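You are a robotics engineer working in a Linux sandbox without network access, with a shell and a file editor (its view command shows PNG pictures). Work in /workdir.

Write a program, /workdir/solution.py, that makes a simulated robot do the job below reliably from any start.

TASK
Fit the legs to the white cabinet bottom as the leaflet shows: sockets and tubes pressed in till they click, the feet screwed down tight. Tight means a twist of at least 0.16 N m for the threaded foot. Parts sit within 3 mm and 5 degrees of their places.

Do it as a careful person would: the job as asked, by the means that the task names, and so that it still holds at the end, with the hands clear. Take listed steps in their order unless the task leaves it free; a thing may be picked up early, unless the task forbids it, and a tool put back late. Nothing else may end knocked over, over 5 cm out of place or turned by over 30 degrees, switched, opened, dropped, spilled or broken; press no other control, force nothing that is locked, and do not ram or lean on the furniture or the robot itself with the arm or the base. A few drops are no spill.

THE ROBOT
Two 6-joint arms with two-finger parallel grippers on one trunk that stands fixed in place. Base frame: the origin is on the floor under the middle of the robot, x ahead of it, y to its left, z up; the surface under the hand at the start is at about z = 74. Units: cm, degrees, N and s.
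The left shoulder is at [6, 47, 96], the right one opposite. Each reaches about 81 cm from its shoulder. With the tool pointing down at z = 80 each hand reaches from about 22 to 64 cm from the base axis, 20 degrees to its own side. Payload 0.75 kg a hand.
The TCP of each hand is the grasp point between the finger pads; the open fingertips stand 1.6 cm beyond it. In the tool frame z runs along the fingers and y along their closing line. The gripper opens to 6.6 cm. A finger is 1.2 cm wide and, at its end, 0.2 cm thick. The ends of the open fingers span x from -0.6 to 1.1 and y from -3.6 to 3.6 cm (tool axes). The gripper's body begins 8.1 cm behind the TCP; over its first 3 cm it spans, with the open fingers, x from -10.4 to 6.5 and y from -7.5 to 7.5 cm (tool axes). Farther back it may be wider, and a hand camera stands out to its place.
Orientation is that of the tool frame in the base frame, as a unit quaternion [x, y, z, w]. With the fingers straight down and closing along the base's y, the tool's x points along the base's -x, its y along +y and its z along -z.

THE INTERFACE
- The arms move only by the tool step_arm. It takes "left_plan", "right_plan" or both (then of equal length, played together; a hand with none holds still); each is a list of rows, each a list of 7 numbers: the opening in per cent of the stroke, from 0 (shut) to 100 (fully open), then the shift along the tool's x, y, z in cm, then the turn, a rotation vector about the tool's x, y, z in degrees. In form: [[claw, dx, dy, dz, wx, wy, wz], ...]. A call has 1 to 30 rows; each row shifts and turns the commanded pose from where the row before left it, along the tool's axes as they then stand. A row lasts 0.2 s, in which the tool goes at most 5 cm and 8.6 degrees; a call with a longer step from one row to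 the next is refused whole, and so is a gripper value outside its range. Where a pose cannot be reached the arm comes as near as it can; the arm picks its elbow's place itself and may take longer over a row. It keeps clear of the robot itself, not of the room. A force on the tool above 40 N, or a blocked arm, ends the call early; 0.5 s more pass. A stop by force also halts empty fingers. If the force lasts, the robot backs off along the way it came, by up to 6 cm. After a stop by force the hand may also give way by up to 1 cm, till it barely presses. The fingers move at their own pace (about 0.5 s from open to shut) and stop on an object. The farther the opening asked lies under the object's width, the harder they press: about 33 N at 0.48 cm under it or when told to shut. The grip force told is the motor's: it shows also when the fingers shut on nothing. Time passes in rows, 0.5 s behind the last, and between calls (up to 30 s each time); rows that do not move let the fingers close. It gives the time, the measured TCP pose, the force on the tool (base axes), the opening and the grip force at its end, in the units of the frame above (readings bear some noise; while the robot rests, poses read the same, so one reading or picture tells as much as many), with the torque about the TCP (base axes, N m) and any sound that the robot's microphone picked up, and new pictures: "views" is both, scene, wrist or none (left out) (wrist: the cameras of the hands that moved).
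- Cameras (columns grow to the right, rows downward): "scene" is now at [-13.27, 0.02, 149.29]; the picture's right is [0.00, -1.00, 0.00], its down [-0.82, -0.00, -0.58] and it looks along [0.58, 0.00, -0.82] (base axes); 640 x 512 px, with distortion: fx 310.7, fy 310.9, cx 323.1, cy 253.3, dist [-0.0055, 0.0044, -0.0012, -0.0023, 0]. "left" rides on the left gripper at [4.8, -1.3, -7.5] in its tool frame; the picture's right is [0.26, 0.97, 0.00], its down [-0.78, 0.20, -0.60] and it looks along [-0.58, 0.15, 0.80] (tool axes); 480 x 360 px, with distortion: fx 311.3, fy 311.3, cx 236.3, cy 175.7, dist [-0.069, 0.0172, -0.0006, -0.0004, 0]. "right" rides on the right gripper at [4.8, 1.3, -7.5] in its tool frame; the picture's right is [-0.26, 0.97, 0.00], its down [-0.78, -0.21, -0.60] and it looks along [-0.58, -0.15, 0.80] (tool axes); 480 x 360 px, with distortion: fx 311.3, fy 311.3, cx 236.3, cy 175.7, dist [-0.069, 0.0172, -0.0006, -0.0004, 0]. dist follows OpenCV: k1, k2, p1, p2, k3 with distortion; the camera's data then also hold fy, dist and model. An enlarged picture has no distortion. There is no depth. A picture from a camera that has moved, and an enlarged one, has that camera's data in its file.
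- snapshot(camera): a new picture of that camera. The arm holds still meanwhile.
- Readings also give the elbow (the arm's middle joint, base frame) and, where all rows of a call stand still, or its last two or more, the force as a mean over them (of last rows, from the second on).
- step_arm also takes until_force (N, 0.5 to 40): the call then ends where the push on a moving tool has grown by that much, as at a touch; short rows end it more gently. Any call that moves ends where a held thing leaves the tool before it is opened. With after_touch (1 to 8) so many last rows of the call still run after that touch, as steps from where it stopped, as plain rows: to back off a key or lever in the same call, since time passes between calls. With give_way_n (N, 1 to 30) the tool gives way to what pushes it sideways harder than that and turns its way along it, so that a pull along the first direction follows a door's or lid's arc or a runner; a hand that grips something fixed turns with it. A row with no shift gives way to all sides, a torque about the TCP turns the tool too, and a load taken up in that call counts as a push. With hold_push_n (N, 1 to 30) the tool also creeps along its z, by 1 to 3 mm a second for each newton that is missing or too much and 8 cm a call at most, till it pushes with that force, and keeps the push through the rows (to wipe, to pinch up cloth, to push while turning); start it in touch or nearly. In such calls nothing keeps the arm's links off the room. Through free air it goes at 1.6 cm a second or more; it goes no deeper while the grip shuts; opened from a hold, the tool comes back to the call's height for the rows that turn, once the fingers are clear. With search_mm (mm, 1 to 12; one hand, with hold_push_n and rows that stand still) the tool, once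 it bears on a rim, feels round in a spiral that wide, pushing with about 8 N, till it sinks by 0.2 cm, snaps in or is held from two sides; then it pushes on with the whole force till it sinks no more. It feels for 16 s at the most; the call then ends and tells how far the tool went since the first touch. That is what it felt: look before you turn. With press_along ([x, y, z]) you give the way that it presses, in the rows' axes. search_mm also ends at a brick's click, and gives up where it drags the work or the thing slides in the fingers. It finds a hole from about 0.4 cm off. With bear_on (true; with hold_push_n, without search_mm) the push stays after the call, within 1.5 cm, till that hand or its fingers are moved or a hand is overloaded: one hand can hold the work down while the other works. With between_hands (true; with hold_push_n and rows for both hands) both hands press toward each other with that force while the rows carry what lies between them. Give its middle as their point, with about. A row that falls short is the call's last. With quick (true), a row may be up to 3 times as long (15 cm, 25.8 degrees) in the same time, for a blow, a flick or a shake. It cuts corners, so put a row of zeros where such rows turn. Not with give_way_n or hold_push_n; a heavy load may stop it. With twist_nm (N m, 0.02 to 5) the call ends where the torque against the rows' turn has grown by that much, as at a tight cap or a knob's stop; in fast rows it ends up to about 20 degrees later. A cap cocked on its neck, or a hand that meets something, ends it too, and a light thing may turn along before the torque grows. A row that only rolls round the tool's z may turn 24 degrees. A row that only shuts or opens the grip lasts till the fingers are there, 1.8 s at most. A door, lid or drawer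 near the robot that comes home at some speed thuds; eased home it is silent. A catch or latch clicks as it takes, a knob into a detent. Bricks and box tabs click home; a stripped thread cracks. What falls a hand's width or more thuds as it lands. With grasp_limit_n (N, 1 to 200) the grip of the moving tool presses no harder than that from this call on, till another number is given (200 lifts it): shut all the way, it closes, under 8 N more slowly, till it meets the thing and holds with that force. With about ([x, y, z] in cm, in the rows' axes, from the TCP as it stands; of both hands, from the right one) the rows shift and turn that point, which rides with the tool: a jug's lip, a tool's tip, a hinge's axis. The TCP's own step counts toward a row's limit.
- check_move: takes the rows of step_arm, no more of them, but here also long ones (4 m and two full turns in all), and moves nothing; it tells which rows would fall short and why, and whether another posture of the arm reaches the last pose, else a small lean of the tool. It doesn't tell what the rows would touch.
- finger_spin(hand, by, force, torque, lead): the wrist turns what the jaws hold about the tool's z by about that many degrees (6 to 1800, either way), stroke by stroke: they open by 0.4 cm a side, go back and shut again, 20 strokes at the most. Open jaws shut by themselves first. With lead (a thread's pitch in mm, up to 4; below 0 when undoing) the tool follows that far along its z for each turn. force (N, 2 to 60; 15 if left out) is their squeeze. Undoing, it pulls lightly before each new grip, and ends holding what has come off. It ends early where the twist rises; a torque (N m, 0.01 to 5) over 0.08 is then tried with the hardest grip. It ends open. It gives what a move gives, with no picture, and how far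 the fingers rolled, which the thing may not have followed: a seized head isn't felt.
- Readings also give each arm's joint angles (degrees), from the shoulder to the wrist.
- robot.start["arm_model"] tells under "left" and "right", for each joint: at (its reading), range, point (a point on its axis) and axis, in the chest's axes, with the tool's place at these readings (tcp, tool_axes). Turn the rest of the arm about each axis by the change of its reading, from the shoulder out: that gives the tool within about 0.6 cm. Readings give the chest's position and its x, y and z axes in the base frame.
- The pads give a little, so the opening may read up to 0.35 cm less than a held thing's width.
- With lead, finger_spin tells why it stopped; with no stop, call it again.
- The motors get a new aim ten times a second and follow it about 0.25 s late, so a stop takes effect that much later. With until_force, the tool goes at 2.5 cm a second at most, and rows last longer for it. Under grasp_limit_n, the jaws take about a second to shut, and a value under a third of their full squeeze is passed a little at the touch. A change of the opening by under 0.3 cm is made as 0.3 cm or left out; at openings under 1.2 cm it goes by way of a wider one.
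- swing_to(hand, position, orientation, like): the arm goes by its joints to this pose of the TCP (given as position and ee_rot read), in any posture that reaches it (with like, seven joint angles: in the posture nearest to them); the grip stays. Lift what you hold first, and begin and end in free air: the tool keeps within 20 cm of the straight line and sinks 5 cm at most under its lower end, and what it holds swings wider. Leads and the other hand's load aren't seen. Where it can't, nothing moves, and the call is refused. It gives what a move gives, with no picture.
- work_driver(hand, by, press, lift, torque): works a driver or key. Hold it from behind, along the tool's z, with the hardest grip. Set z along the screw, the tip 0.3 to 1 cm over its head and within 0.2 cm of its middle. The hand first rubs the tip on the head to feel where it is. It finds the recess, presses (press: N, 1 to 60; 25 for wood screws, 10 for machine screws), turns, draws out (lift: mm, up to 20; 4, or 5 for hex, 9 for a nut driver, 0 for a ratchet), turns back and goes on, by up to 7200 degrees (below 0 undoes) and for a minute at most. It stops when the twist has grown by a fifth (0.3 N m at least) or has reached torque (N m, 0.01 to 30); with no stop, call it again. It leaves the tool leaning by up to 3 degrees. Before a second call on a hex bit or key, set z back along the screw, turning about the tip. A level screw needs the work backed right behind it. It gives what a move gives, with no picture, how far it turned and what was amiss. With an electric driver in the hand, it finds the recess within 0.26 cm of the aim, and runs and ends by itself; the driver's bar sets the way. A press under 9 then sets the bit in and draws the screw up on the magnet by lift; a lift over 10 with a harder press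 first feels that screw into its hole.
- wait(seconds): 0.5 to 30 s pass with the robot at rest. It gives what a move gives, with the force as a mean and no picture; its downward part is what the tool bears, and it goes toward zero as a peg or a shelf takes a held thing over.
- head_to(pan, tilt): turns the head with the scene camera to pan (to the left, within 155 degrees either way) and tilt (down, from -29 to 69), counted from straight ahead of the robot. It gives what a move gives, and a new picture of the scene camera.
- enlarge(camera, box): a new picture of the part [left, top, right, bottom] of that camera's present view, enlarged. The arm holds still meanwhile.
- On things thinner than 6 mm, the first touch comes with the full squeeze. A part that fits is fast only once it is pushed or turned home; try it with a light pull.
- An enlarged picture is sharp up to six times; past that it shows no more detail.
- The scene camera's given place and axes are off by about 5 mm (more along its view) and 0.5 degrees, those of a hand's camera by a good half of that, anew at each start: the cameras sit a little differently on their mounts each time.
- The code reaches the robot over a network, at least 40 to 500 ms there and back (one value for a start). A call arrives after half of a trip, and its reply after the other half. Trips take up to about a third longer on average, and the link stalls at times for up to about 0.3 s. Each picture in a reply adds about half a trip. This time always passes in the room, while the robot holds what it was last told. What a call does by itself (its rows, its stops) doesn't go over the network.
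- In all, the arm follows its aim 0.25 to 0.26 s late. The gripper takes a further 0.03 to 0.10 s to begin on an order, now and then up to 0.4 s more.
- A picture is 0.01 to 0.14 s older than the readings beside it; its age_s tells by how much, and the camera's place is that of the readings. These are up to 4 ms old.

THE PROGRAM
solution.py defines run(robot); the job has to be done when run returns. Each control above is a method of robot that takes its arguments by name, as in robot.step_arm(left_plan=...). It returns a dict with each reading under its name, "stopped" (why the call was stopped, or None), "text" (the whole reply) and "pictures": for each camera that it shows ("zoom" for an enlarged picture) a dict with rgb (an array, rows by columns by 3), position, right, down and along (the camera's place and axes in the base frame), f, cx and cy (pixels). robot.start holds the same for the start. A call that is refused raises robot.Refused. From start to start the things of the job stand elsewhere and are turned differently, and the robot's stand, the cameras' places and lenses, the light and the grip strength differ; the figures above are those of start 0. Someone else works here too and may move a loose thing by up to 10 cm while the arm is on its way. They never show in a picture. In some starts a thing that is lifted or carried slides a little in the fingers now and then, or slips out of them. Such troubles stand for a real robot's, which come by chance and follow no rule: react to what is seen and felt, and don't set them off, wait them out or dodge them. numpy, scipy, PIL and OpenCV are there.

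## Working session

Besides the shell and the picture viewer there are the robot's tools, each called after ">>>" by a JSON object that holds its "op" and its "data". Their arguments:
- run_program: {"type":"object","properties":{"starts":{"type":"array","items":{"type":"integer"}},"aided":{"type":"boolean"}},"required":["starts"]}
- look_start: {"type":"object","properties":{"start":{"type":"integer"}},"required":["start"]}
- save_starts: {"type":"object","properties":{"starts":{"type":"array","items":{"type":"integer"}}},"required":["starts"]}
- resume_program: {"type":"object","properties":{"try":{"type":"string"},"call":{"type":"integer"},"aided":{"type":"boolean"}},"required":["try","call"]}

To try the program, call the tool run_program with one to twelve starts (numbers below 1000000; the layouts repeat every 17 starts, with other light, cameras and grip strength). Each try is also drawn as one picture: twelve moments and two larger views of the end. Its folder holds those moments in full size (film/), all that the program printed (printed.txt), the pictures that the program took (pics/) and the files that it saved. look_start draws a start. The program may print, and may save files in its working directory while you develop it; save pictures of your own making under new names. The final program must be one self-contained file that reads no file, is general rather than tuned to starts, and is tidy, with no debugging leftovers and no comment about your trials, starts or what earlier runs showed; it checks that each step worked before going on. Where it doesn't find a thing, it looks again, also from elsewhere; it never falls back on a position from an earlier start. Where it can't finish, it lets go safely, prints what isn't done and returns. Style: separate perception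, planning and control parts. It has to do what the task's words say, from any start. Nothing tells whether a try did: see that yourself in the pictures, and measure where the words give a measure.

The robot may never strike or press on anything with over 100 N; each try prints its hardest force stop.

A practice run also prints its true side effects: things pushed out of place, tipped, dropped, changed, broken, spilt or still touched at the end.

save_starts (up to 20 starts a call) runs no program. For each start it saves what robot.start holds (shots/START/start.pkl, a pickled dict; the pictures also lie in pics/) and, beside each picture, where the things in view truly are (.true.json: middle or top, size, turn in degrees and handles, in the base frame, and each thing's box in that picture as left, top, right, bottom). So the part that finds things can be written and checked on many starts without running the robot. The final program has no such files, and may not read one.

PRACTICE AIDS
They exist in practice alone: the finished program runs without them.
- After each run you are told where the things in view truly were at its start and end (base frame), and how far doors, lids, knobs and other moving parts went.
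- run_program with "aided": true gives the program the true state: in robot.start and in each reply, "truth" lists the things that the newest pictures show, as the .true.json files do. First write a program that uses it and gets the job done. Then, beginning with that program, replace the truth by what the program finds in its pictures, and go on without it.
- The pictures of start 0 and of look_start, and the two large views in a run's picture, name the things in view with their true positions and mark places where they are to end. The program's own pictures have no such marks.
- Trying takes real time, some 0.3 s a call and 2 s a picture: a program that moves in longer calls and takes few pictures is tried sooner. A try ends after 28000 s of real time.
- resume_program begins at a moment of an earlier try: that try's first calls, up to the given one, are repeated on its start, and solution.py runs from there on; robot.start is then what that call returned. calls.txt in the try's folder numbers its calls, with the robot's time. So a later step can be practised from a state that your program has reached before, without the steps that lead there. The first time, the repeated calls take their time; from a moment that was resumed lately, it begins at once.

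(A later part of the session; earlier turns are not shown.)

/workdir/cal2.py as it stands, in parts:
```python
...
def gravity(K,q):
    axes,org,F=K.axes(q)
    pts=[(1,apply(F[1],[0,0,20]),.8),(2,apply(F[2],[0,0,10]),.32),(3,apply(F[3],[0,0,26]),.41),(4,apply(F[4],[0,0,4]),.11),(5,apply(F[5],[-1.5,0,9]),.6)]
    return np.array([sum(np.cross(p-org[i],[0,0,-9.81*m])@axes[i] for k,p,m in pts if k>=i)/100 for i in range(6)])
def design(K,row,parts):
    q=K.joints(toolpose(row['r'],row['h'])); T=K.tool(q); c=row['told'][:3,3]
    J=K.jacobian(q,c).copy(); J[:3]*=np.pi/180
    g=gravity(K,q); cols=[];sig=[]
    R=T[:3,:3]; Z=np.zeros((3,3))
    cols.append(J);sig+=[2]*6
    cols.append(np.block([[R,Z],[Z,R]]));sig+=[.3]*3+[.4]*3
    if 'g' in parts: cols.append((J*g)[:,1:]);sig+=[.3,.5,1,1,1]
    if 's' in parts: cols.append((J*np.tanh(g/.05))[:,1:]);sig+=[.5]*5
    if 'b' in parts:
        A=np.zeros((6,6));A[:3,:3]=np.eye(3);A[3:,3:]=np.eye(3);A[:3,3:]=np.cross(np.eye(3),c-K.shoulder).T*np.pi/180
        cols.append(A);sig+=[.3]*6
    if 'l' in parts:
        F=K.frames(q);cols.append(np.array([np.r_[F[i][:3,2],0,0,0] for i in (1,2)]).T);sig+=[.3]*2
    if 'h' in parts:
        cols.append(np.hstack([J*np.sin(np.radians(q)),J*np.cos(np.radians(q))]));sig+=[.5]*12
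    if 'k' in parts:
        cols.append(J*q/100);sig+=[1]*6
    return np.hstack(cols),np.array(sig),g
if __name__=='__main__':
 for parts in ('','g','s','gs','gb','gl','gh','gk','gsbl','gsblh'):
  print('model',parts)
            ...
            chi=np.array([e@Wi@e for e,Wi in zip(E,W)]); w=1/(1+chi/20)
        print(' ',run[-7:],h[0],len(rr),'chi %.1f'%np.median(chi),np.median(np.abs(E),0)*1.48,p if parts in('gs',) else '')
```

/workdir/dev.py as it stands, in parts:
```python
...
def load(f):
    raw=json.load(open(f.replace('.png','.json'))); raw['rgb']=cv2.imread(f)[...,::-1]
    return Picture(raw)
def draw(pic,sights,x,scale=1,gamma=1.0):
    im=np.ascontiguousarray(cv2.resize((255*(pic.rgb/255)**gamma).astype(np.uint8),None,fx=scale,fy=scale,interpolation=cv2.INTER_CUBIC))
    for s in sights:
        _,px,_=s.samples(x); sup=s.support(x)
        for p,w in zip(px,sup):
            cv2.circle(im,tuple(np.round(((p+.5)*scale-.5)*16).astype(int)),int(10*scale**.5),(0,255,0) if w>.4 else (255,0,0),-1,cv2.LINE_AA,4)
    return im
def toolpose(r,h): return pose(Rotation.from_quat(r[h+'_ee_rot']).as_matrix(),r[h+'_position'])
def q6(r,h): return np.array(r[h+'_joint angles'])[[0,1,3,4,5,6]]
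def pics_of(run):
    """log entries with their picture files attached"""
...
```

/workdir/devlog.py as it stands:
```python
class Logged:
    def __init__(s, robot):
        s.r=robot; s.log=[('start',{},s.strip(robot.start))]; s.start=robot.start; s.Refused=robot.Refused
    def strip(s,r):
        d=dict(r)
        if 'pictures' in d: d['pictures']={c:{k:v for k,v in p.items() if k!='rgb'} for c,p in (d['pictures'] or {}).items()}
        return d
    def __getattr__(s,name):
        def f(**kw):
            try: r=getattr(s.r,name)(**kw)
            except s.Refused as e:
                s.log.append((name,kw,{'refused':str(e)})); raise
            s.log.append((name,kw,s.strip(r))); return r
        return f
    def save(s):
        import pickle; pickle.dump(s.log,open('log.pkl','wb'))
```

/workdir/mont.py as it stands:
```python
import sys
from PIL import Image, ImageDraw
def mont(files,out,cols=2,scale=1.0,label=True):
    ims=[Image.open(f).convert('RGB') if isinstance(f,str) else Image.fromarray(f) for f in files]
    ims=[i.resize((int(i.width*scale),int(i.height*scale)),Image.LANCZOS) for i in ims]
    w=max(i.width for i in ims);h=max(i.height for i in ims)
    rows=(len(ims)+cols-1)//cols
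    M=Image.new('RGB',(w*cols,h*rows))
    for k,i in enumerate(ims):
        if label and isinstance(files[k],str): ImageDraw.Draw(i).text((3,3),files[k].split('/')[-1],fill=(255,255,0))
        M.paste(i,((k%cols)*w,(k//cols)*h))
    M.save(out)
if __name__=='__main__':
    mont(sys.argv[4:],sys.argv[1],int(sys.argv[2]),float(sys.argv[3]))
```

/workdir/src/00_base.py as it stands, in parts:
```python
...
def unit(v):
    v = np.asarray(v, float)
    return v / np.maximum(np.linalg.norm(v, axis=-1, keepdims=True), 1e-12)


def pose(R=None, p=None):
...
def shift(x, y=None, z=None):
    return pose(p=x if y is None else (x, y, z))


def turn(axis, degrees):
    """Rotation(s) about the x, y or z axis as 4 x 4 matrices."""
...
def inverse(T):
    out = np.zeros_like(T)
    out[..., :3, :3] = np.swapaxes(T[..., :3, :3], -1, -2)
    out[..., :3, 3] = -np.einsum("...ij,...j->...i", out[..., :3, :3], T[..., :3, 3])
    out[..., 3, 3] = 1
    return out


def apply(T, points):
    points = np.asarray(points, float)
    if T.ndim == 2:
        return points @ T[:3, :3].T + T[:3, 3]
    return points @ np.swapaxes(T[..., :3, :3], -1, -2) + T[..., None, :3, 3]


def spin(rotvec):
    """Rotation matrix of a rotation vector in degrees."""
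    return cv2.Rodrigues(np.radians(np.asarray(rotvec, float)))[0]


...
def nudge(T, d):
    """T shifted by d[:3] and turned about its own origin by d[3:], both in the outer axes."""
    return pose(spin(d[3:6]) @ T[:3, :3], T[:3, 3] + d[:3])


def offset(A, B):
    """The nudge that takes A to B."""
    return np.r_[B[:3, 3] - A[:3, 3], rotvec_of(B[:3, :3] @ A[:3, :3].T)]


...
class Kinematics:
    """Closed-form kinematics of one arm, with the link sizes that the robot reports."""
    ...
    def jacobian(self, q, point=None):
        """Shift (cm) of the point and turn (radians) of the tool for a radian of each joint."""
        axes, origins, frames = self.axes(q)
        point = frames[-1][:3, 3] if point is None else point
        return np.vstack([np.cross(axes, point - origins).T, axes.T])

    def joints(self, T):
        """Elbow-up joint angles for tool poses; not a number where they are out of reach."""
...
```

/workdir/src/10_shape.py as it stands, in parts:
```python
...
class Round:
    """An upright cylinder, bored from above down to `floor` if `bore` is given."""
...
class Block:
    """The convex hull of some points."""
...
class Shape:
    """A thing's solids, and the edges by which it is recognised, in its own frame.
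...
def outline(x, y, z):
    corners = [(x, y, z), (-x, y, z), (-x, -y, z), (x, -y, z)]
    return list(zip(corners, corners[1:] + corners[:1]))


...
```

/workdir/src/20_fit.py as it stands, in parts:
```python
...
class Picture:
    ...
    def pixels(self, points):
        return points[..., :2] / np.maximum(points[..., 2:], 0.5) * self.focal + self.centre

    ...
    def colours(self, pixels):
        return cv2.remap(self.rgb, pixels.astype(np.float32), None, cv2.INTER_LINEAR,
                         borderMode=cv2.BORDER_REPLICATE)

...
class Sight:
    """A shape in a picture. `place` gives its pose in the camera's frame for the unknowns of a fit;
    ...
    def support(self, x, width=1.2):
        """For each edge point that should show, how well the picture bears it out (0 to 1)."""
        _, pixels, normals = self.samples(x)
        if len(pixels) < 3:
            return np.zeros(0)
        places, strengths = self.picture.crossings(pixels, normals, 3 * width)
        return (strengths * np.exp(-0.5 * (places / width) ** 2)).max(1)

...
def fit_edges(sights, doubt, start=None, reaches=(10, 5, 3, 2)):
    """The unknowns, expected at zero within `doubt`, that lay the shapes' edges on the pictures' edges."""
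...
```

```bash
cd /workdir; python3 - <<'E'
s=open('cal2.py').read()
s=s.replace("('','g','s','gs','gb','gl','gh','gk','gsbl','gsblh')","('b','gb','sb')").replace("p if parts in('gs',) else ''","'\\n      ',p")
s=s.replace("q=K.joints(toolpose(row['r'],row['h']));","q=K.joints(toolpose(row['r'],row['h'])); q=q if np.isfinite(q).all() else q6(row['r'],row['h']);")
s=s.replace("cols.append(A);sig+=[.3]*6","cols.append(A);sig+=[.6]*6")
open('cal2.py','w').write(s)
E
python3 cal2.py
cat > fr1.py <<'E'
from dev import *
from cal2 import gravity
rows=[]
for run in ('runs/008_start0','runs/008_start17','runs/008_start14'):
    L=pickle.load(open(run+'/log.pkl','rb')); st=L[0][2]
    K={h:Kinematics(st['arm_model'][h],np.array([0,0,96.])) for h in ('left','right')}
    cmd={};prev={}
    for n,kw,r in L[1:]:
        if 'refused' in r: continue
        if n=='swing_to': h=kw['hand']; cmd[h]=pose(Rotation.from_quat(kw['orientation']).as_matrix(),kw['position'])
        elif n=='step_arm':
            h='left' if 'left_plan' in kw else 'right'
            for row in kw[h+'_plan']: cmd[h]=cmd[h]@pose(spin(row[4:]),row[1:4])
        else: continue
        qc=K[h].joints(cmd[h]); q=q6(r,h)
        if h in prev: rows.append((run[-2:],h,n=='step_arm',qc,q,qc-prev[h][0],q-prev[h][1],gravity(K[h],q)))
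        prev[h]=(qc,q)
from PIL import Image,ImageDraw
def scatter(d,ox,oy,x,y,cols,title,xr,yr):
    d.rectangle([ox,oy,ox+400,oy+300],outline='black'); d.text((ox+4,oy+4),f'{title} x{xr} y{yr}',fill='black')
    f=lambda a,b:(ox+(a-xr[0])/(xr[1]-xr[0])*400,oy+300-(b-yr[0])/(yr[1]-yr[0])*300)
    d.line([f(xr[0],0),f(xr[1],0)],fill='gray'); d.line([f(0,yr[0]),f(0,yr[1])],fill='gray')
    for a,b,c in zip(x,y,cols):
        if np.isfinite(a+b):
            u,v=f(np.clip(a,*xr),np.clip(b,*yr)); d.ellipse([u-2,v-2,u+2,v+2],fill=c)
im=Image.new('RGB',(1200,900),'white');d=ImageDraw.Draw(im)
S=[r for r in rows if r[2]]
for j in range(6):
    scatter(d,j%3*400,j//3*300,[r[6][j] for r in S],[(r[3]-r[4])[j] for r in S],['red' if r[1]=='left' else 'blue' for r in S],f'j{j+1} cmd-q vs dq',(-5,5),(-4,2) if j<3 else (-1.5,1.5))
for k,j in enumerate((1,2,4)):
    scatter(d,k*400,600,[r[7][j] for r in rows],[(r[3]-r[4])[j] for r in rows],[('red' if r[6][j]>.3 else 'blue' if r[6][j]<-.3 else 'lightgray') if r[2] else ('orange' if r[6][j]>0 else 'cyan') for r in rows],f'j{j+1} cmd-q vs gravity',(0,(11,5,1)[k]) if k<2 else (-1,1),(-4,2) if j<3 else (-1.5,1.5))
im.save('v/a.png')
E
python3 fr1.py
```

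```text
model b
  _start0 l 27 chi 0.8 [0.04 0.04 0.07 0.07 0.11 0.06] 
       [ 0.39 -0.07  0.07 -1.27 -2.42  2.04 -0.14 -0.2  -0.01  0.03 -0.05 -0.04 -0.75 -0.13  0.04  0.11  0.04 -0.04]
  _start0 r 27 chi 0.4 [0.04 0.03 0.03 0.06 0.08 0.03] 
       [ 0.4   0.2   0.02 -1.52 -0.95 -1.34  0.14 -0.02 -0.01 -0.39  0.05 -0.04 -0.29  0.24  0.09 -0.11 -0.09  0.04]
  start14 l 30 chi 0.7 [0.06 0.04 0.05 0.07 0.09 0.06] 
       [ 0.14  0.36  0.31 -0.36  0.17 -1.9   0.33 -0.01  0.29 -0.13 -0.08  0.06  0.19  0.06  0.2   0.02 -0.44 -0.01]
  start14 r 29 chi 1.0 [0.05 0.05 0.05 0.06 0.09 0.06] 
       [-1.1   0.38  0.05  4.02  1.79 -4.11 -0.23  0.   -0.1   0.29 -0.02 -0.17  0.81 -0.46 -0.03  0.07 -0.39 -0.1 ]
  start17 l 26 chi 1.0 [0.05 0.03 0.05 0.09 0.06 0.04] 
       [ 0.39 -0.16  0.06 -1.32 -2.46  1.82 -0.39  0.14  0.66 -0.29  0.02 -0.07 -0.76 -0.06  0.1   0.12  0.22 -0.04]
  start17 r 20 chi 0.6 [0.07 0.04 0.06 0.06 0.12 0.04] 
       [ 0.43  0.04  0.11 -1.45 -0.98 -1.2  -0.02  0.2  -0.38 -0.03 -0.04 -0.08 -0.31  0.01  0.08 -0.24 -0.1   0.04]
model gb
  _start0 l 27 chi 0.7 [0.05 0.04 0.07 0.06 0.11 0.05] 
       [ 0.41 -0.13 -0.46 -1.27 -2.42  2.07 -0.13 -0.2  -0.04  0.04 -0.05 -0.04  0.    0.18  0.02 -0.42 -0.21 -0.72 -0.13  0.    0.11  0.03 -0.04]
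  _start0 r 27 chi 0.4 [0.04 0.03 0.03 0.06 0.08 0.04] 
       [ 0.4   0.17 -0.   -1.51 -0.93 -1.34  0.15 -0.02 -0.02 -0.38  0.05 -0.04  0.    0.01 -0.03 -0.11  0.18 -0.28  0.24  0.07 -0.13 -0.08  0.04]
  start14 l 30 chi 0.7 [0.05 0.04 0.06 0.07 0.08 0.06] 
       [ 0.13  0.22  0.64 -0.37  0.19 -1.9   0.34 -0.01  0.29 -0.13 -0.09  0.06  0.01 -0.1  -0.02  0.15  0.04  0.19  0.04  0.17  0.02 -0.43 -0.01]
  start14 r 29 chi 1.0 [0.05 0.04 0.06 0.05 0.1  0.06] 
       [-1.1   0.31  0.14  4.02  1.8  -4.11 -0.23  0.   -0.12  0.29 -0.02 -0.17  0.01 -0.03 -0.06 -0.01 -0.18  0.82 -0.46 -0.06  0.06 -0.37 -0.1 ]
  start17 l 26 chi 0.8 [0.04 0.03 0.07 0.06 0.06 0.04] 
       [ 0.41 -0.49  0.01 -1.33 -2.45  1.83 -0.38  0.14  0.64 -0.29  0.01 -0.08  0.02  0.06 -0.04 -0.19  0.2  -0.71 -0.08  0.03  0.14  0.26 -0.04]
  start17 r 20 chi 0.6 [0.07 0.04 0.05 0.06 0.11 0.04] 
       [ 0.43  0.1   0.08 -1.44 -1.   -1.2  -0.03  0.2  -0.36 -0.03 -0.03 -0.08 -0.    0.01  0.11  0.05  0.27 -0.31  0.    0.11 -0.21 -0.14  0.04]
model sb
  _start0 l 27 chi 0.9 [0.04 0.04 0.07 0.07 0.1  0.06] 
       [ 0.4  -0.06  0.08 -1.26 -2.42  2.05 -0.14 -0.2  -0.01  0.03 -0.05 -0.04 -0.    0.    0.01 -0.01 -0.03 -0.75 -0.13  0.04  0.11  0.02 -0.04]
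  _start0 r 27 chi 0.4 [0.04 0.03 0.03 0.07 0.08 0.05] 
       [ 0.39  0.17  0.01 -1.51 -0.93 -1.34  0.14 -0.02 -0.02 -0.38  0.05 -0.04  0.01  0.   -0.01 -0.01  0.03 -0.29  0.25  0.07 -0.13 -0.08  0.04]
  start14 l 30 chi 0.7 [0.06 0.05 0.05 0.07 0.09 0.06] 
       [ 0.13  0.34  0.29 -0.36  0.17 -1.9   0.33 -0.01  0.3  -0.13 -0.09  0.06  0.02  0.02 -0.    0.01  0.01  0.18  0.06  0.21  0.02 -0.44 -0.01]
  start14 r 29 chi 1.0 [0.05 0.05 0.06 0.05 0.08 0.05] 
       [-1.09  0.35  0.05  4.03  1.79 -4.11 -0.23  0.   -0.1   0.29 -0.02 -0.17  0.02  0.    0.   -0.01 -0.02  0.82 -0.46 -0.04  0.07 -0.39 -0.1 ]
  start17 l 26 chi 1.0 [0.06 0.03 0.05 0.09 0.06 0.04] 
       [ 0.4  -0.11  0.07 -1.32 -2.46  1.83 -0.39  0.14  0.67 -0.29  0.02 -0.07 -0.01  0.    0.01 -0.03  0.04 -0.75 -0.05  0.12  0.1   0.19 -0.04]
  start17 r 20 chi 0.6 [0.07 0.04 0.05 0.07 0.12 0.03] 
       [ 0.43  0.06  0.1  -1.45 -0.99 -1.2  -0.03  0.2  -0.36 -0.03 -0.03 -0.08  0.    0.01  0.01  0.02  0.04 -0.32  0.    0.1  -0.23 -0.11  0.04]
```

View /workdir/v/a.png

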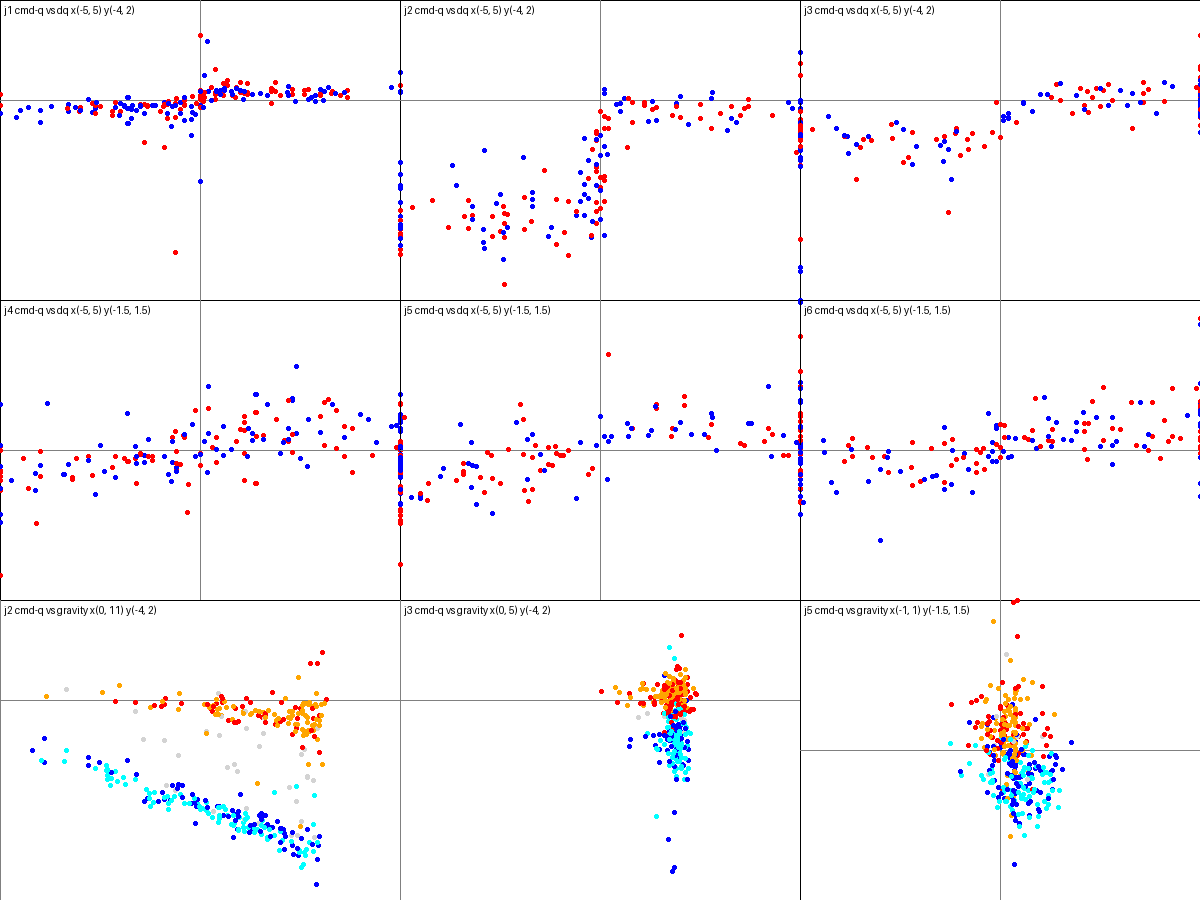

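```bash
cd /workdir; cat > exphead.py <<'E'
import time
def run(robot):
    robot=Logged(robot); t0=time.time()
    try: go(robot)
    finally: robot.save(); print('real',time.time()-t0)
def zoom(robot,p,P,w,cam='scene'):
    d=np.array(P)-p['position']
    u=p['cx']+p['f']*(d@p['right'])/(d@p['along']); v=p['cy']+p['f']*(d@p['down'])/(d@p['along'])
    k=.8 if cam=='scene' else .75
    return robot.enlarge(camera=cam,box=[int(u-w),int(v-w*k),int(u+w),int(v+w*k)])
def swing(robot,h,T):
    return robot.swing_to(hand=h,position=T[:3,3].tolist(),orientation=Rotation.from_matrix(T[:3,:3]).as_quat().tolist())
E
cat src/00_base.py devlog.py exphead.py > solution.py; cat >> solution.py <<'E'
def go(robot):
    robot.swing_to(hand='right',position=[15,-72,105],orientation=[0,1,0,0])
    p=robot.start['pictures']['scene']
    P=np.array([39,-3,92.]); ray=unit(P+[0,4,0]-p['position']); ray[1]=0; ray=unit(ray)
    z=np.array([0,-1.,0]); T=pose(np.c_[ray,np.cross(z,ray),z],P)
    for k in (0,90,180,-90):
        try: swing(robot,'left',T@turn('z',k))
        except robot.Refused as e: print(e); continue
        zoom(robot,p,P+[0,6,0],52)
    swing(robot,'left',shift(44,3,86)@turn('y',180)@turn('z',30))
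    for g in (100,75,50,25,0):
        robot.step_arm(left_plan=[[g,0,0,0,0,0,0]]*3,views='wrist')
        robot.enlarge(camera='left',box=[120,40,360,220])
E
```

```text
(no output)
```

>>> {"op": "run_program", "data": {"starts": [0]}}

```text
start 0: the program ran to its end; ended at 25 s after 20 calls; force stops 0; side effects: none; picture: runs/009_start0/film.png
truly, at the start (base frame, cm): drilled cabinet bottom middle [51.0, 0.0, 74.9], turned -90.0 degrees; leg socket middle [50.4, 44.4, 76.6], turned -75.0 degrees; leg socket middle [50.5, 25.9, 77.4], turned -90.0 degrees; leg socket middle [63.3, 44.5, 76.0], turned -16.0 degrees; leg socket middle [49.6, 17.8, 75.8], turned 26.0 degrees; leg tube middle [59.5, 35.5, 78.9], turned -90.0 degrees; leg tube middle [59.4, -24.8, 78.9], turned -88.0 degrees; leg tube middle [59.5, 26.5, 78.9], turned -90.0 degrees; leg tube middle [52.0, -16.0, 75.8], turned 93.0 degrees; threaded foot middle [50.4, -24.5, 76.6], turned -88.0 degrees; threaded foot middle [46.9, -42.9, 75.5], turned 140.0 degrees; threaded foot middle [41.9, -24.8, 76.6], turned -88.0 degrees; threaded foot middle [55.4, -42.3, 75.5], turned 112.0 degrees; foot board middle [51.1, -29.6, 75.3], turned -88.0 degrees; socket board middle [51.0, 31.0, 75.3], turned -90.0 degrees
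truly, at the end (base frame, cm): drilled cabinet bottom middle [51.0, 0.0, 74.9], turned -90.0 degrees; leg socket middle [50.5, 25.9, 77.4], turned -90.0 degrees; leg socket middle [63.3, 44.5, 76.0], turned -16.0 degrees; leg socket middle [49.6, 17.8, 75.8], turned 26.0 degrees; leg tube middle [59.5, 35.5, 78.9], turned -90.0 degrees; leg tube middle [59.4, -24.8, 78.9], turned -88.0 degrees; leg tube middle [59.5, 26.5, 78.9], turned -90.0 degrees; leg tube middle [52.0, -16.0, 75.8], turned 93.0 degrees; threaded foot middle [50.4, -24.5, 76.6], turned -88.0 degrees; threaded foot middle [46.9, -42.9, 75.5], turned 140.0 degrees; threaded foot middle [41.9, -24.8, 76.6], turned -88.0 degrees; threaded foot middle [55.4, -42.3, 75.5], turned 112.0 degrees; socket board middle [51.0, 31.0, 75.3], turned -90.0 degrees; foot board middle [51.1, -29.6, 75.3], turned -88.0 degrees; leaflet middle [80.4, 13.6, 87.3], turned -103.0 degrees
real 27.316691875457764
```

```bash
cd /workdir; cat > src/30_calib.py <<'E'


class Calibration:
    """How an arm and its camera truly stand, as against what the motors tell.

    Unknowns: six joint offsets, shift and tilt of the arm's foot, shift and turn of the camera on its mount.
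    """

    DOUBT = np.array([1, 0.5, 0.5, 3, 3, 3] + [0.6, 0.6, 0.3, 0.3, 0.3] + [0.35] * 6)

    def __init__(self, kinematics, mount):
        self.kin, self.told_mount = kinematics, mount
        self.x = np.zeros(len(self.DOUBT))

    def foot(self, x=None):
        x = self.x if x is None else x
        return shift(self.kin.shoulder + x[6:9]) @ pose(spin([x[9], x[10], 0])) @ shift(-self.kin.shoulder)

    def mount(self, x=None):
        return nudge(self.told_mount, (self.x if x is None else x)[11:17])

    def tool(self, q, x=None):
        x = self.x if x is None else x
        return self.foot(x) @ self.kin.tool(q + x[:6])

    def camera(self, q, x=None):
        return self.tool(q, x) @ self.mount(x)

    def joints(self, T):
        return self.kin.joints(inverse(self.foot()) @ T) - self.x[:6]

E
cat >> dev.py <<'E'
def qfine(K,r,h,told=None,mount=None):
    q=q6(r,h).astype(float); T=toolpose(r,h); w=np.r_[[1/.006]*3,[1/.04]*3]
    if told is not None: T=pose((told@inverse(mount))[:3,:3],T[:3,3]); w[3:]=1/.01
    J=K.jacobian(q).copy(); J[:3]*=np.pi/180
    A=np.vstack([J*w[:,None],np.eye(6)/.03]); b=np.r_[offset(K.tool(q),T)*w,np.zeros(6)]
    return q+np.linalg.lstsq(A,b,rcond=None)[0]
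def calibs():
    D=pickle.load(open('/workdir/cal1.pkl','rb')); out={}
    for run,(st,rows) in D.items():
        for h in ('left','right'):
            K=Kinematics(st['arm_model'][h],np.array([0,0,96.]))
            rr=[r for r in rows if r['h']==h and r['score']>.55]
            Ms=[inverse(toolpose(r['r'],h))@r['told'] for r in rr]
            M=pose(Rotation.from_matrix([m[:3,:3] for m in Ms]).mean().as_matrix(),np.mean([m[:3,3] for m in Ms],0))
            C=Calibration(K,M); qs=[qfine(K,r['r'],h,r['told'],M) for r in rr]
            W=[np.linalg.cholesky(np.linalg.inv(np.linalg.inv(r['info'])+np.diag([.02]*3+[.04]*3)**2)).T for r in rr]
            res=lambda x:np.concatenate([w@offset(C.camera(q,x),r['true']) for w,q,r in zip(W,qs,rr)]+[x/C.DOUBT])
            C.x=least_squares(res,C.x,loss='soft_l1').x; out[int(run.split('start')[1]),h]=C
    return out
E
cat > t.py <<'E'
from dev import *
Cs=calibs(); pickle.dump({k:(C.x,C.told_mount) for k,C in Cs.items()},open('cals.pkl','wb'))
for k,C in Cs.items(): print(k,C.x); 
print(Cs[0,'left'].told_mount.round(4).tolist(),Cs[14,'left'].told_mount.round(4).tolist(),Cs[0,'right'].told_mount.round(4).tolist())
L=pics_of(sorted(glob.glob('runs/*start0'))[-1]); C=Cs[0,'left']
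ims=[]
for n,k,r in L:
    if n=='swing_to': last=r
    if n=='enlarge' and k['camera']=='scene':
        p=load(r['pictures']['zoom']['file']); cam=nudge(p.told,np.array([-0.38,-0.45,0,0.23,0.32,0]))
        T=inverse(cam)@C.tool(qfine(C.kin,last,'left'))
        ax=int(np.argmin(np.abs(T[2,:2])))
        zz,uu=np.meshgrid(np.arange(3,-17,-.025),np.arange(-11.5,9,.025))
        P=np.zeros(zz.shape+(3,));P[...,2]=zz;P[...,ax]=uu
        if ax==0: P[...,1]=-3.3*np.sign(T[2,1])
        im=p.colours(p.pixels(apply(T,P))); im=np.ascontiguousarray((255*(im/255)**.55).astype(np.uint8))
        for z in range(3,-17,-1):
            for u in range(-11,9):
                cv2.circle(im,(int((3-z)*40),int((u+11.5)*40)),2,(255,0,0) if z*u==0 else (0,255,255),-1)
        cv2.putText(im,'xy'[ax],(5,20),0,.8,(255,0,0),2); ims.append(im)
mont([ims[0],ims[1]],'v/a.png',2);mont([ims[2],ims[3]],'v/b.png',2)
E
python3 t.py
```

```text
(0, 'left') [ 0.4  -0.14  0.1  -1.32 -2.42  2.1  -0.78 -0.12  0.04  0.16  0.09 -0.14 -0.21 -0.    0.02 -0.06 -0.01]
(0, 'right') [ 0.43  0.08  0.08 -1.51 -0.95 -1.36 -0.32  0.14  0.09 -0.13 -0.09  0.1  -0.01  0.08 -0.41  0.04 -0.01]
(14, 'left') [ 0.12  0.36  0.33 -0.36  0.17 -1.96  0.21  0.01  0.12  0.03 -0.45  0.35 -0.05  0.21 -0.14 -0.1   0.02]
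(14, 'right') [-1.2   0.46  0.02  3.91  1.91 -4.16  0.68 -0.39  0.08  0.09 -0.4  -0.24 -0.02  0.01  0.3  -0.   -0.04]
(17, 'left') [ 0.42 -0.09  0.02 -1.37 -2.44  1.9  -0.81 -0.08  0.07  0.11  0.19 -0.4   0.14  0.65 -0.27  0.02 -0.03]
(17, 'right') [ 0.45  0.01  0.11 -1.45 -0.98 -1.26 -0.27  0.14  0.08 -0.23 -0.09  0.01  0.2  -0.38 -0.03 -0.04 -0.03]
[[0.2553, -0.7762, -0.5765, 4.8326], [0.9668, 0.2049, 0.1524, -1.2758], [-0.0002, -0.5963, 0.8028, -7.4205], [0.0, 0.0, 0.0, 1.0]] [[0.2559, -0.7758, -0.5767, 4.8159], [0.9667, 0.2053, 0.1527, -1.2656], [-0.0001, -0.5966, 0.8025, -7.4103], [0.0, 0.0, 0.0, 1.0]] [[-0.2568, -0.7752, -0.5772, 4.8667], [0.9665, -0.2063, -0.153, 1.2599], [-0.0005, -0.5971, 0.8022, -7.5093], [0.0, 0.0, 0.0, 1.0]]
```

View /workdir/v/a.png

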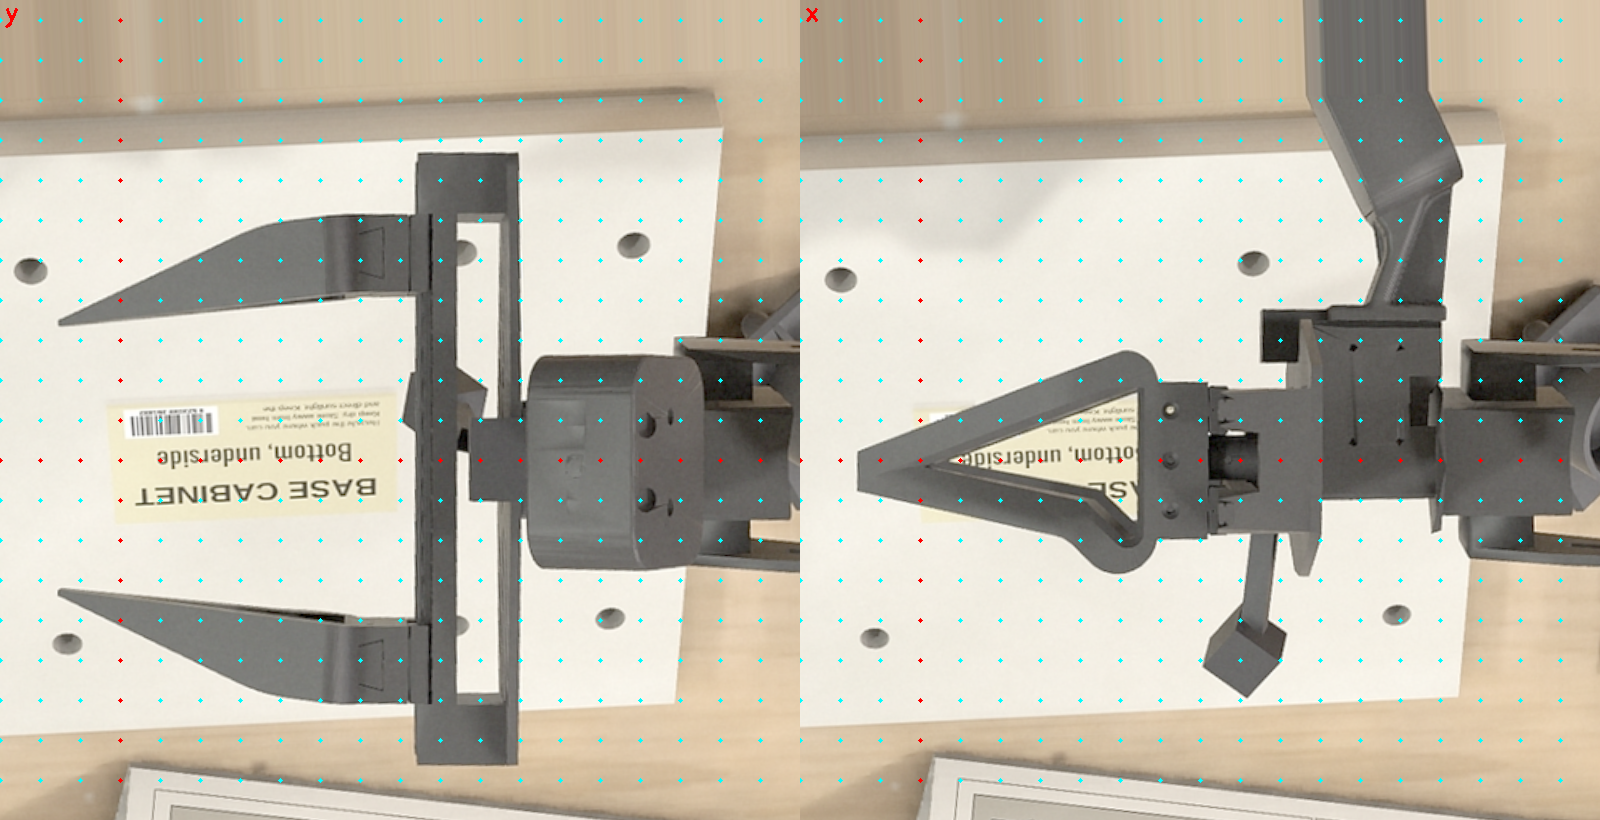

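```bash
cd /workdir; python3 -c "
from mont import mont
import glob
f=sorted(glob.glob('runs/009_start0/pics/*zoom.png'));mont([f[3],f[4],f[6]],'v/b.png',3,.9)"
cat > dims.py <<'E'
from dev import *
Cs=calibs()
L=pics_of('runs/006_start0'); V=[]
for n,k,r in L:
    if n=='swing_to': last=r
    if n=='enlarge':
        h=k['camera'];p=load(r['pictures']['zoom']['file']);C=Cs[0,h]
        V.append((p,C.camera(qfine(C.kin,last,h,p.told,C.told_mount))))
p=load('runs/003_start0/pics/009_zoom.png');V.append((p,nudge(p.told,np.array([-0.38,-0.45,0,0.23,0.32,0]))))
pickle.dump(V,open('V.pkl','wb'))
# rectify on given planes
def rect(i,T,w=4.5,h=3.5,s=60):
    p,cam=V[i]; u,v=np.meshgrid(np.arange(-w,w,1/s),np.arange(-h,h,1/s))
    im=p.colours(p.pixels(apply(inverse(cam)@T,np.stack([u,v,0*u],-1)))); im=np.ascontiguousarray((255*(im/255)**.6).astype(np.uint8))
    for a in np.arange(-int(w),w,.5):
        for b in np.arange(-int(h),h,.5): cv2.circle(im,(int((a+w)*s),int((b+h)*s)),1+(a%1==0 and b%1==0),(255,0,0) if a*b==0 else (0,255,255),-1)
    return im
mont([rect(0,shift(50.5,25.9,79.4)@turn('z',-90)),rect(0,shift(50.5,25.9,77.1)@turn('z',-90)),rect(3,shift(59.5,26.5,82.9)),rect(5,shift(52,-16,75.8)@turn('z',3)),rect(7,shift(46.9,-42.9,77.05)),rect(8,shift(50.5,25.9,77.4)@turn('z',-90)@turn('x',-90))],'v/a.png',3)
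E
python3 dims.py
```

```text
(no output)
```

View /workdir/v/a.png

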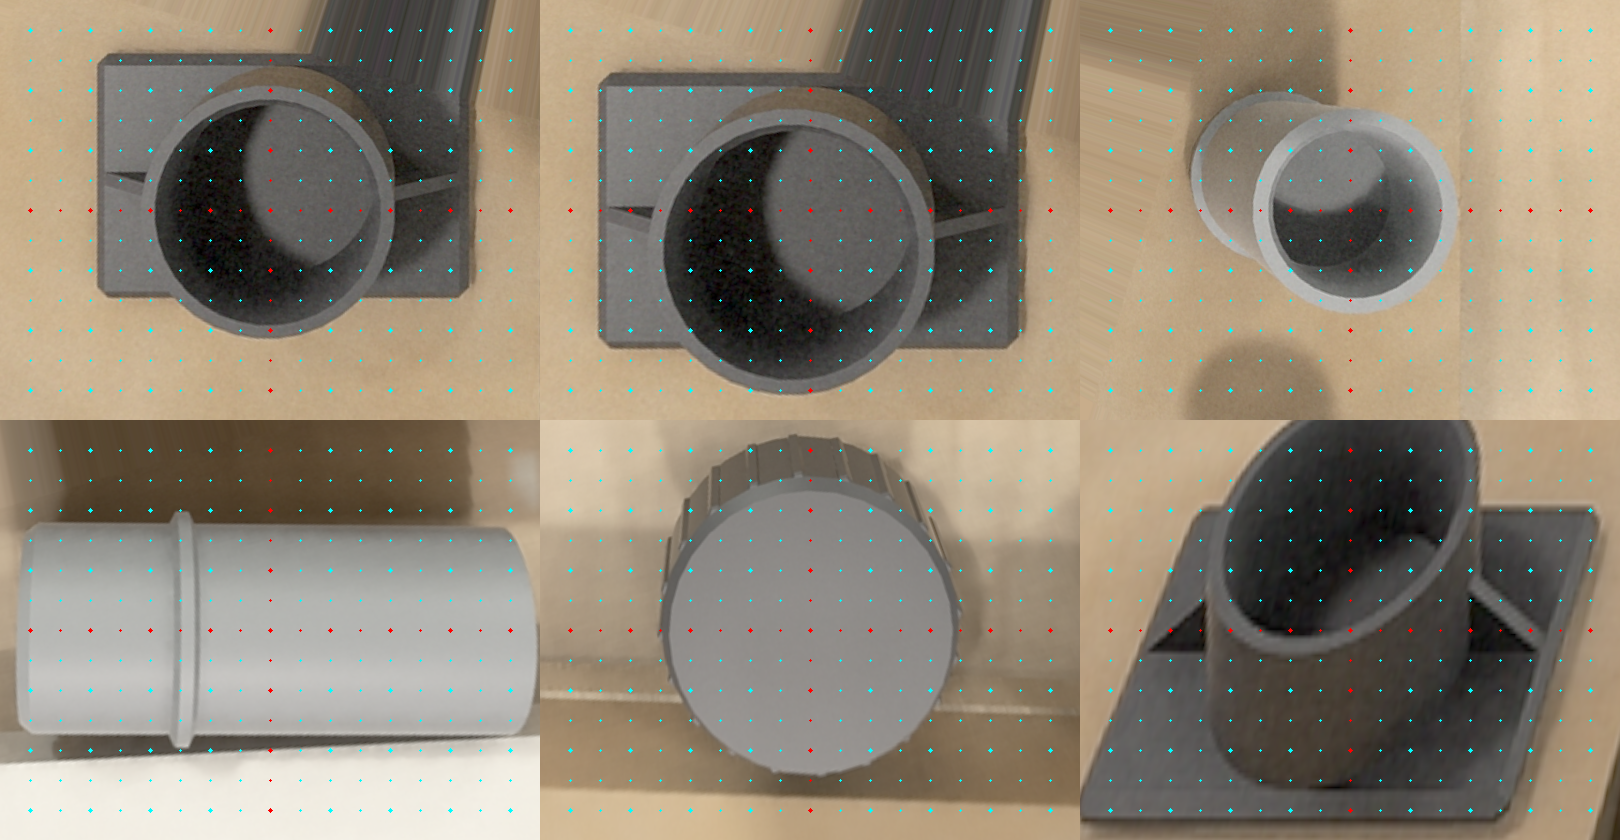

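View /workdir/v/b.png

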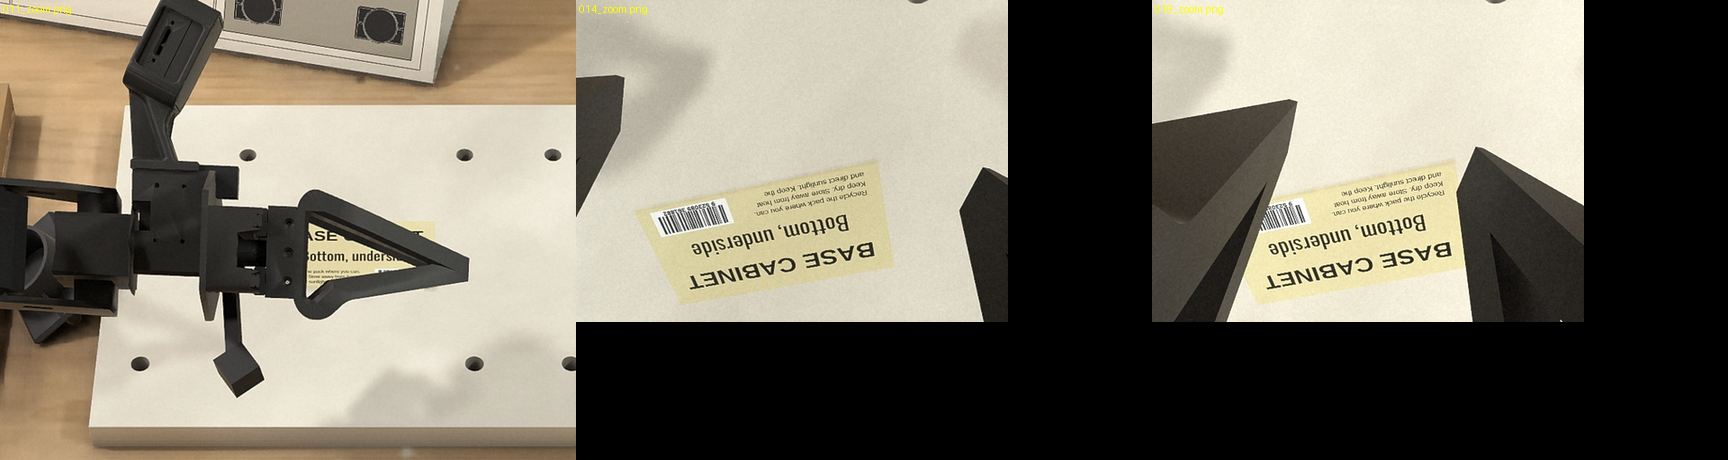

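```bash
cd /workdir; cat > dims2.py <<'E'
from dev import *
V=pickle.load(open('V.pkl','rb'))
def socket(d):
    H,ro,ri,t,c,rib,ribx=d
    lines=outline(3.5-c,2.3-c,t)+[((-3.5+c,y,t-c),(3.5-c,y,t-c)) for y in(-2.3,2.3)]+[((x,-2.3+c,t-c),(x,2.3-c,t-c)) for x in(-3.5,3.5)]
    lines+=[((-3.5+c,y,c),(3.5-c,y,c)) for y in(-2.3,2.3)]+[((x,-2.3+c,c),(x,2.3-c,c)) for x in(-3.5,3.5)]
    lines+=[((s*ro,y,rib),(s*ribx,y,t)) for s in(1,-1) for y in (-.1,.1)]
    return Shape([Block.box((-3.5+c,3.5-c),(-2.3+c,2.3-c),(0,t)),Block.box((-3.5,3.5),(-2.3,2.3),(c,t-c)),Round(ro,t,H,ri,t)]+[Round(.45,-1.2,0,at=(x,0)) for x in(-2.6,2.6)],lines,[(0,0,H,ro),(0,0,H,ri),(0,0,t,ro),(0,0,t,ri)],[(0,0,ro,t,H)]+[(x,0,.45,-1.1,0) for x in(-2.6,2.6)])
def tube(d):
    ro,ri,rc,c0,c1,re,ch=d
    return Shape([Round(ro,ch,8,ri,.4),Round(re,0,ch),Round(rc,c0,c1)],[],[(0,0,8,ro),(0,0,8,ri),(0,0,c0,rc),(0,0,c1,rc),(0,0,0,re),(0,0,ch,ro)],[(0,0,ro,ch,c0),(0,0,ro,c1,8)])
def foot(d):
    H,r,rt,ch,rs=d
    return Shape([Round(r,0,H-ch),Round(rt,0,H),Round(rs,-1.6,0)],[],[(0,0,H,rt),(0,0,H-ch,r),(0,0,0,r),(0,0,-1.6,rs)],[(0,0,r,0,H-ch),(0,0,rs,-1.6,0)])
p=load('runs/003_start0/pics/010_zoom.png');V.append((p,nudge(p.told,np.array([-0.38,-0.45,0,0.23,0.32,0]))))
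p=load('runs/003_start0/pics/011_zoom.png');V.append((p,nudge(p.told,np.array([-0.38,-0.45,0,0.23,0.32,0]))))
S0=shift(50.5,25.9,76.7)@turn('z',-90)
S1=shift(49.6,17.8,75.8)@turn('z',26)@turn('x',31)@shift(0,0,-.75);S1b=shift(49.6,17.8,75.8)@turn('z',26)@turn('x',-31)@shift(0,0,-.75)
S2=[shift(50.4,44.4,76.6)@turn('z',-75)@turn('y',a)@shift(0,0,-.75) for a in(15,-15)]
jobs=[(socket,[2.7,2.1,1.87,.4,.1,1.5,3.3],[((0,1,8),[S0]),((2,8),[S1,S1b]),((4,8),S2)]),
(tube,[1.72,1.42,1.9,2.5,2.75,1.55,.2],[((3,8),[shift(59.5,26.5,74.9)]),((5,9),[shift(52,-16,75.8)@turn('z',3)@turn('y',92)@shift(0,0,-4)]),((6,10),[shift(59.4,-24.8,74.9)])]),
(foot,[1.45,2.4,2.28,.12,1.2],[((7,10),[shift(46.9,-42.9,75.6)]),((10,),[shift(41.9,-24.8,76.7)])])]
ims=[]
for make,d,items in jobs:
    d=np.array(d,float); st=[None]*len(items)
    def mk(sh,vs,T): return [Sight(V[v][0],sh,(lambda x,v=v,k=k:inverse(nudge(V[v][1],np.r_[x[6+3*k:9+3*k],0,0,0]))@nudge(T,x)),spacing=4) for k,v in enumerate(vs)]
    for it in range(4):
        for i,(vs,Ts) in enumerate(items):
            db=[.2]*3+[2]*3+[.08]*3*len(vs)
            if st[i] is None: st[i]=max(((fit_edges(mk(make(d),vs,T),db,reaches=(16,10,5,3,2)),T) for T in Ts),key=lambda a:a[0].score)
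            else: st[i]=(fit_edges(mk(make(d),vs,st[i][1]),db,st[i][0].x,reaches=(4,2)),st[i][1])
        for k in range(len(d)):
            def sc(v):
                e=d.copy();e[k]=v;sh=make(e)
                return np.concatenate([s.support(f.x) for (vs,_),(f,T) in zip(items,st) for s in mk(sh,vs,T)]).sum()
            c=d[k]+np.array([-.12,-.08,-.04,-.02,0,.02,.04,.08,.12])/(1+it*.5); c=c[c>.03]; d[k]=c[np.argmax([sc(v) for v in c])]
        print(make.__name__,d.round(3),[round(f.score,2) for f,T in st])
    for (vs,_),(f,T) in zip(items,st):
        print(f.x); s=mk(make(d),vs,T)[0]; ims.append(draw(s.picture,[s],f.x,1,.6)[:360,:480])
mont(ims,'v/a.png',3)
E
python3 dims2.py
```

```text
Traceback (most recent call last):
  File "/workdir/dims2.py", line 36, in <module>
    c=d[k]+np.array([-.12,-.08,-.04,-.02,0,.02,.04,.08,.12])/(1+it*.5); c=c[c>.03]; d[k]=c[np.argmax([sc(v) for v in c])]
                                                                                                      ~~^^^
  File "/workdir/dims2.py", line 34, in sc
    e=d.copy();e[k]=v;sh=make(e)
                         ~~~~^^^
  File "/workdir/dims2.py", line 8, in socket
    return Shape([Block.box((-3.5+c,3.5-c),(-2.3+c,2.3-c),(0,t)),Block.box((-3.5,3.5),(-2.3,2.3),(c,t-c)),Round(ro,t,H,ri,t)]+[Round(.45,-1.2,0,at=(x,0)) for x in(-2.6,2.6)],lines,[(0,0,H,ro),(0,0,H,ri),(0,0,t,ro),(0,0,t,ri)],[(0,0,ro,t,H)]+[(x,0,.45,-1.1,0) for x in(-2.6,2.6)])
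                                                                 ~~~~~~~~~^^^^^^^^^^^^^^^^^^^^^^^^^^^^^^^
  File "/workdir/src/10_shape.py", line 51, in box
    return cls(list(itertools.product(xs, ys, zs)))
  File "/workdir/src/10_shape.py", line 47, in __init__
    self.planes = np.unique(ConvexHull(self.points).equations.round(5) + 0.0, axis=0)
                            ~~~~~~~~~~^^^^^^^^^^^^^
  File "scipy/spatial/_qhull.pyx", line 2492, in scipy.spatial._qhull.ConvexHull.__init__
  File "scipy/spatial/_qhull.pyx", line 356, in scipy.spatial._qhull._Qhull.__init__
scipy.spatial._qhull.QhullError: QH6154 Qhull precision error: Initial simplex is flat (facet 1 is coplanar with the interior point)

While executing:  | qhull i Qt
Options selected for Qhull 2020.2.r 2020/08/31:
  run-id 1076404240  incidence  Qtriangulate  _pre-merge  _zero-centrum
  _max-width  7  Error-roundoff 4.8e-15  _one-merge 3.3e-14
  _near-inside 1.7e-13  Visible-distance 9.5e-15  U-max-coplanar 9.5e-15
  Width-outside 1.9e-14  _wide-facet 5.7e-14  _maxoutside 3.8e-14

precision problems (corrected unless 'Q0' or an error)
      2 degenerate hyperplanes recomputed with gaussian elimination
      2 nearly singular or axis-parallel hyperplanes
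      2 zero divisors during back substitute
      3 zero divisors during gaussian elimination

The input to qhull appears to be less than 3 dimensional, or a
computation has overflowed.

Qhull could not construct a clearly convex simplex from points:
- p1(v4):  -3.5  -2.3  0.14
- p2(v3):  -3.5   2.3  0.14
- p4(v2):   3.5  -2.3  0.14
- p0(v1):  -3.5  -2.3  0.14

The center point is coplanar with a facet, or a vertex is coplanar
with a neighboring facet.  The maximum round off error for
computing distances is 4.8e-15.  The center point, facets and distances
to the center point are as follows:

center point    -1.75    -1.15     0.14

facet p2 p4 p0 distance=    0
facet p1 p4 p0 distance= -1.1
facet p1 p2 p0 distance= -1.8
facet p1 p2 p4 distance=    0

These points either have a maximum or minimum x-coordinate, or
they maximize the determinant for k coordinates.  Trial points
are first selected from points that maximize a coordinate.

The min and max coordinates for each dimension are:
  0:      -3.5       3.5  difference=    7
  1:      -2.3       2.3  difference=  4.6
  2:      0.14      0.14  difference=    0

If the input should be full dimensional, you have several options that
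may determine an initial simplex:
  - use 'QJ'  to joggle the input and make it full dimensional
  - use 'QbB' to scale the points to the unit cube
  - use 'QR0' to randomly rotate the input for different maximum points
  - use 'Qs'  to search all points for the initial simplex
  - use 'En'  to specify a maximum roundoff error less than 4.8e-15.
  - trace execution with 'T3' to see the determinant for each point.

If the input is lower dimensional:
  - use 'QJ' to joggle the input and make it full dimensional
  - use 'Qbk:0Bk:0' to delete coordinate k from the input.  You should
    pick the coordinate with the least range.  The hull will have the
    correct topology.
  - determine the flat containing the points, rotate the points
    into a coordinate plane, and delete the other coordinates.
  - add one or more points to make the input full dimensional.
```

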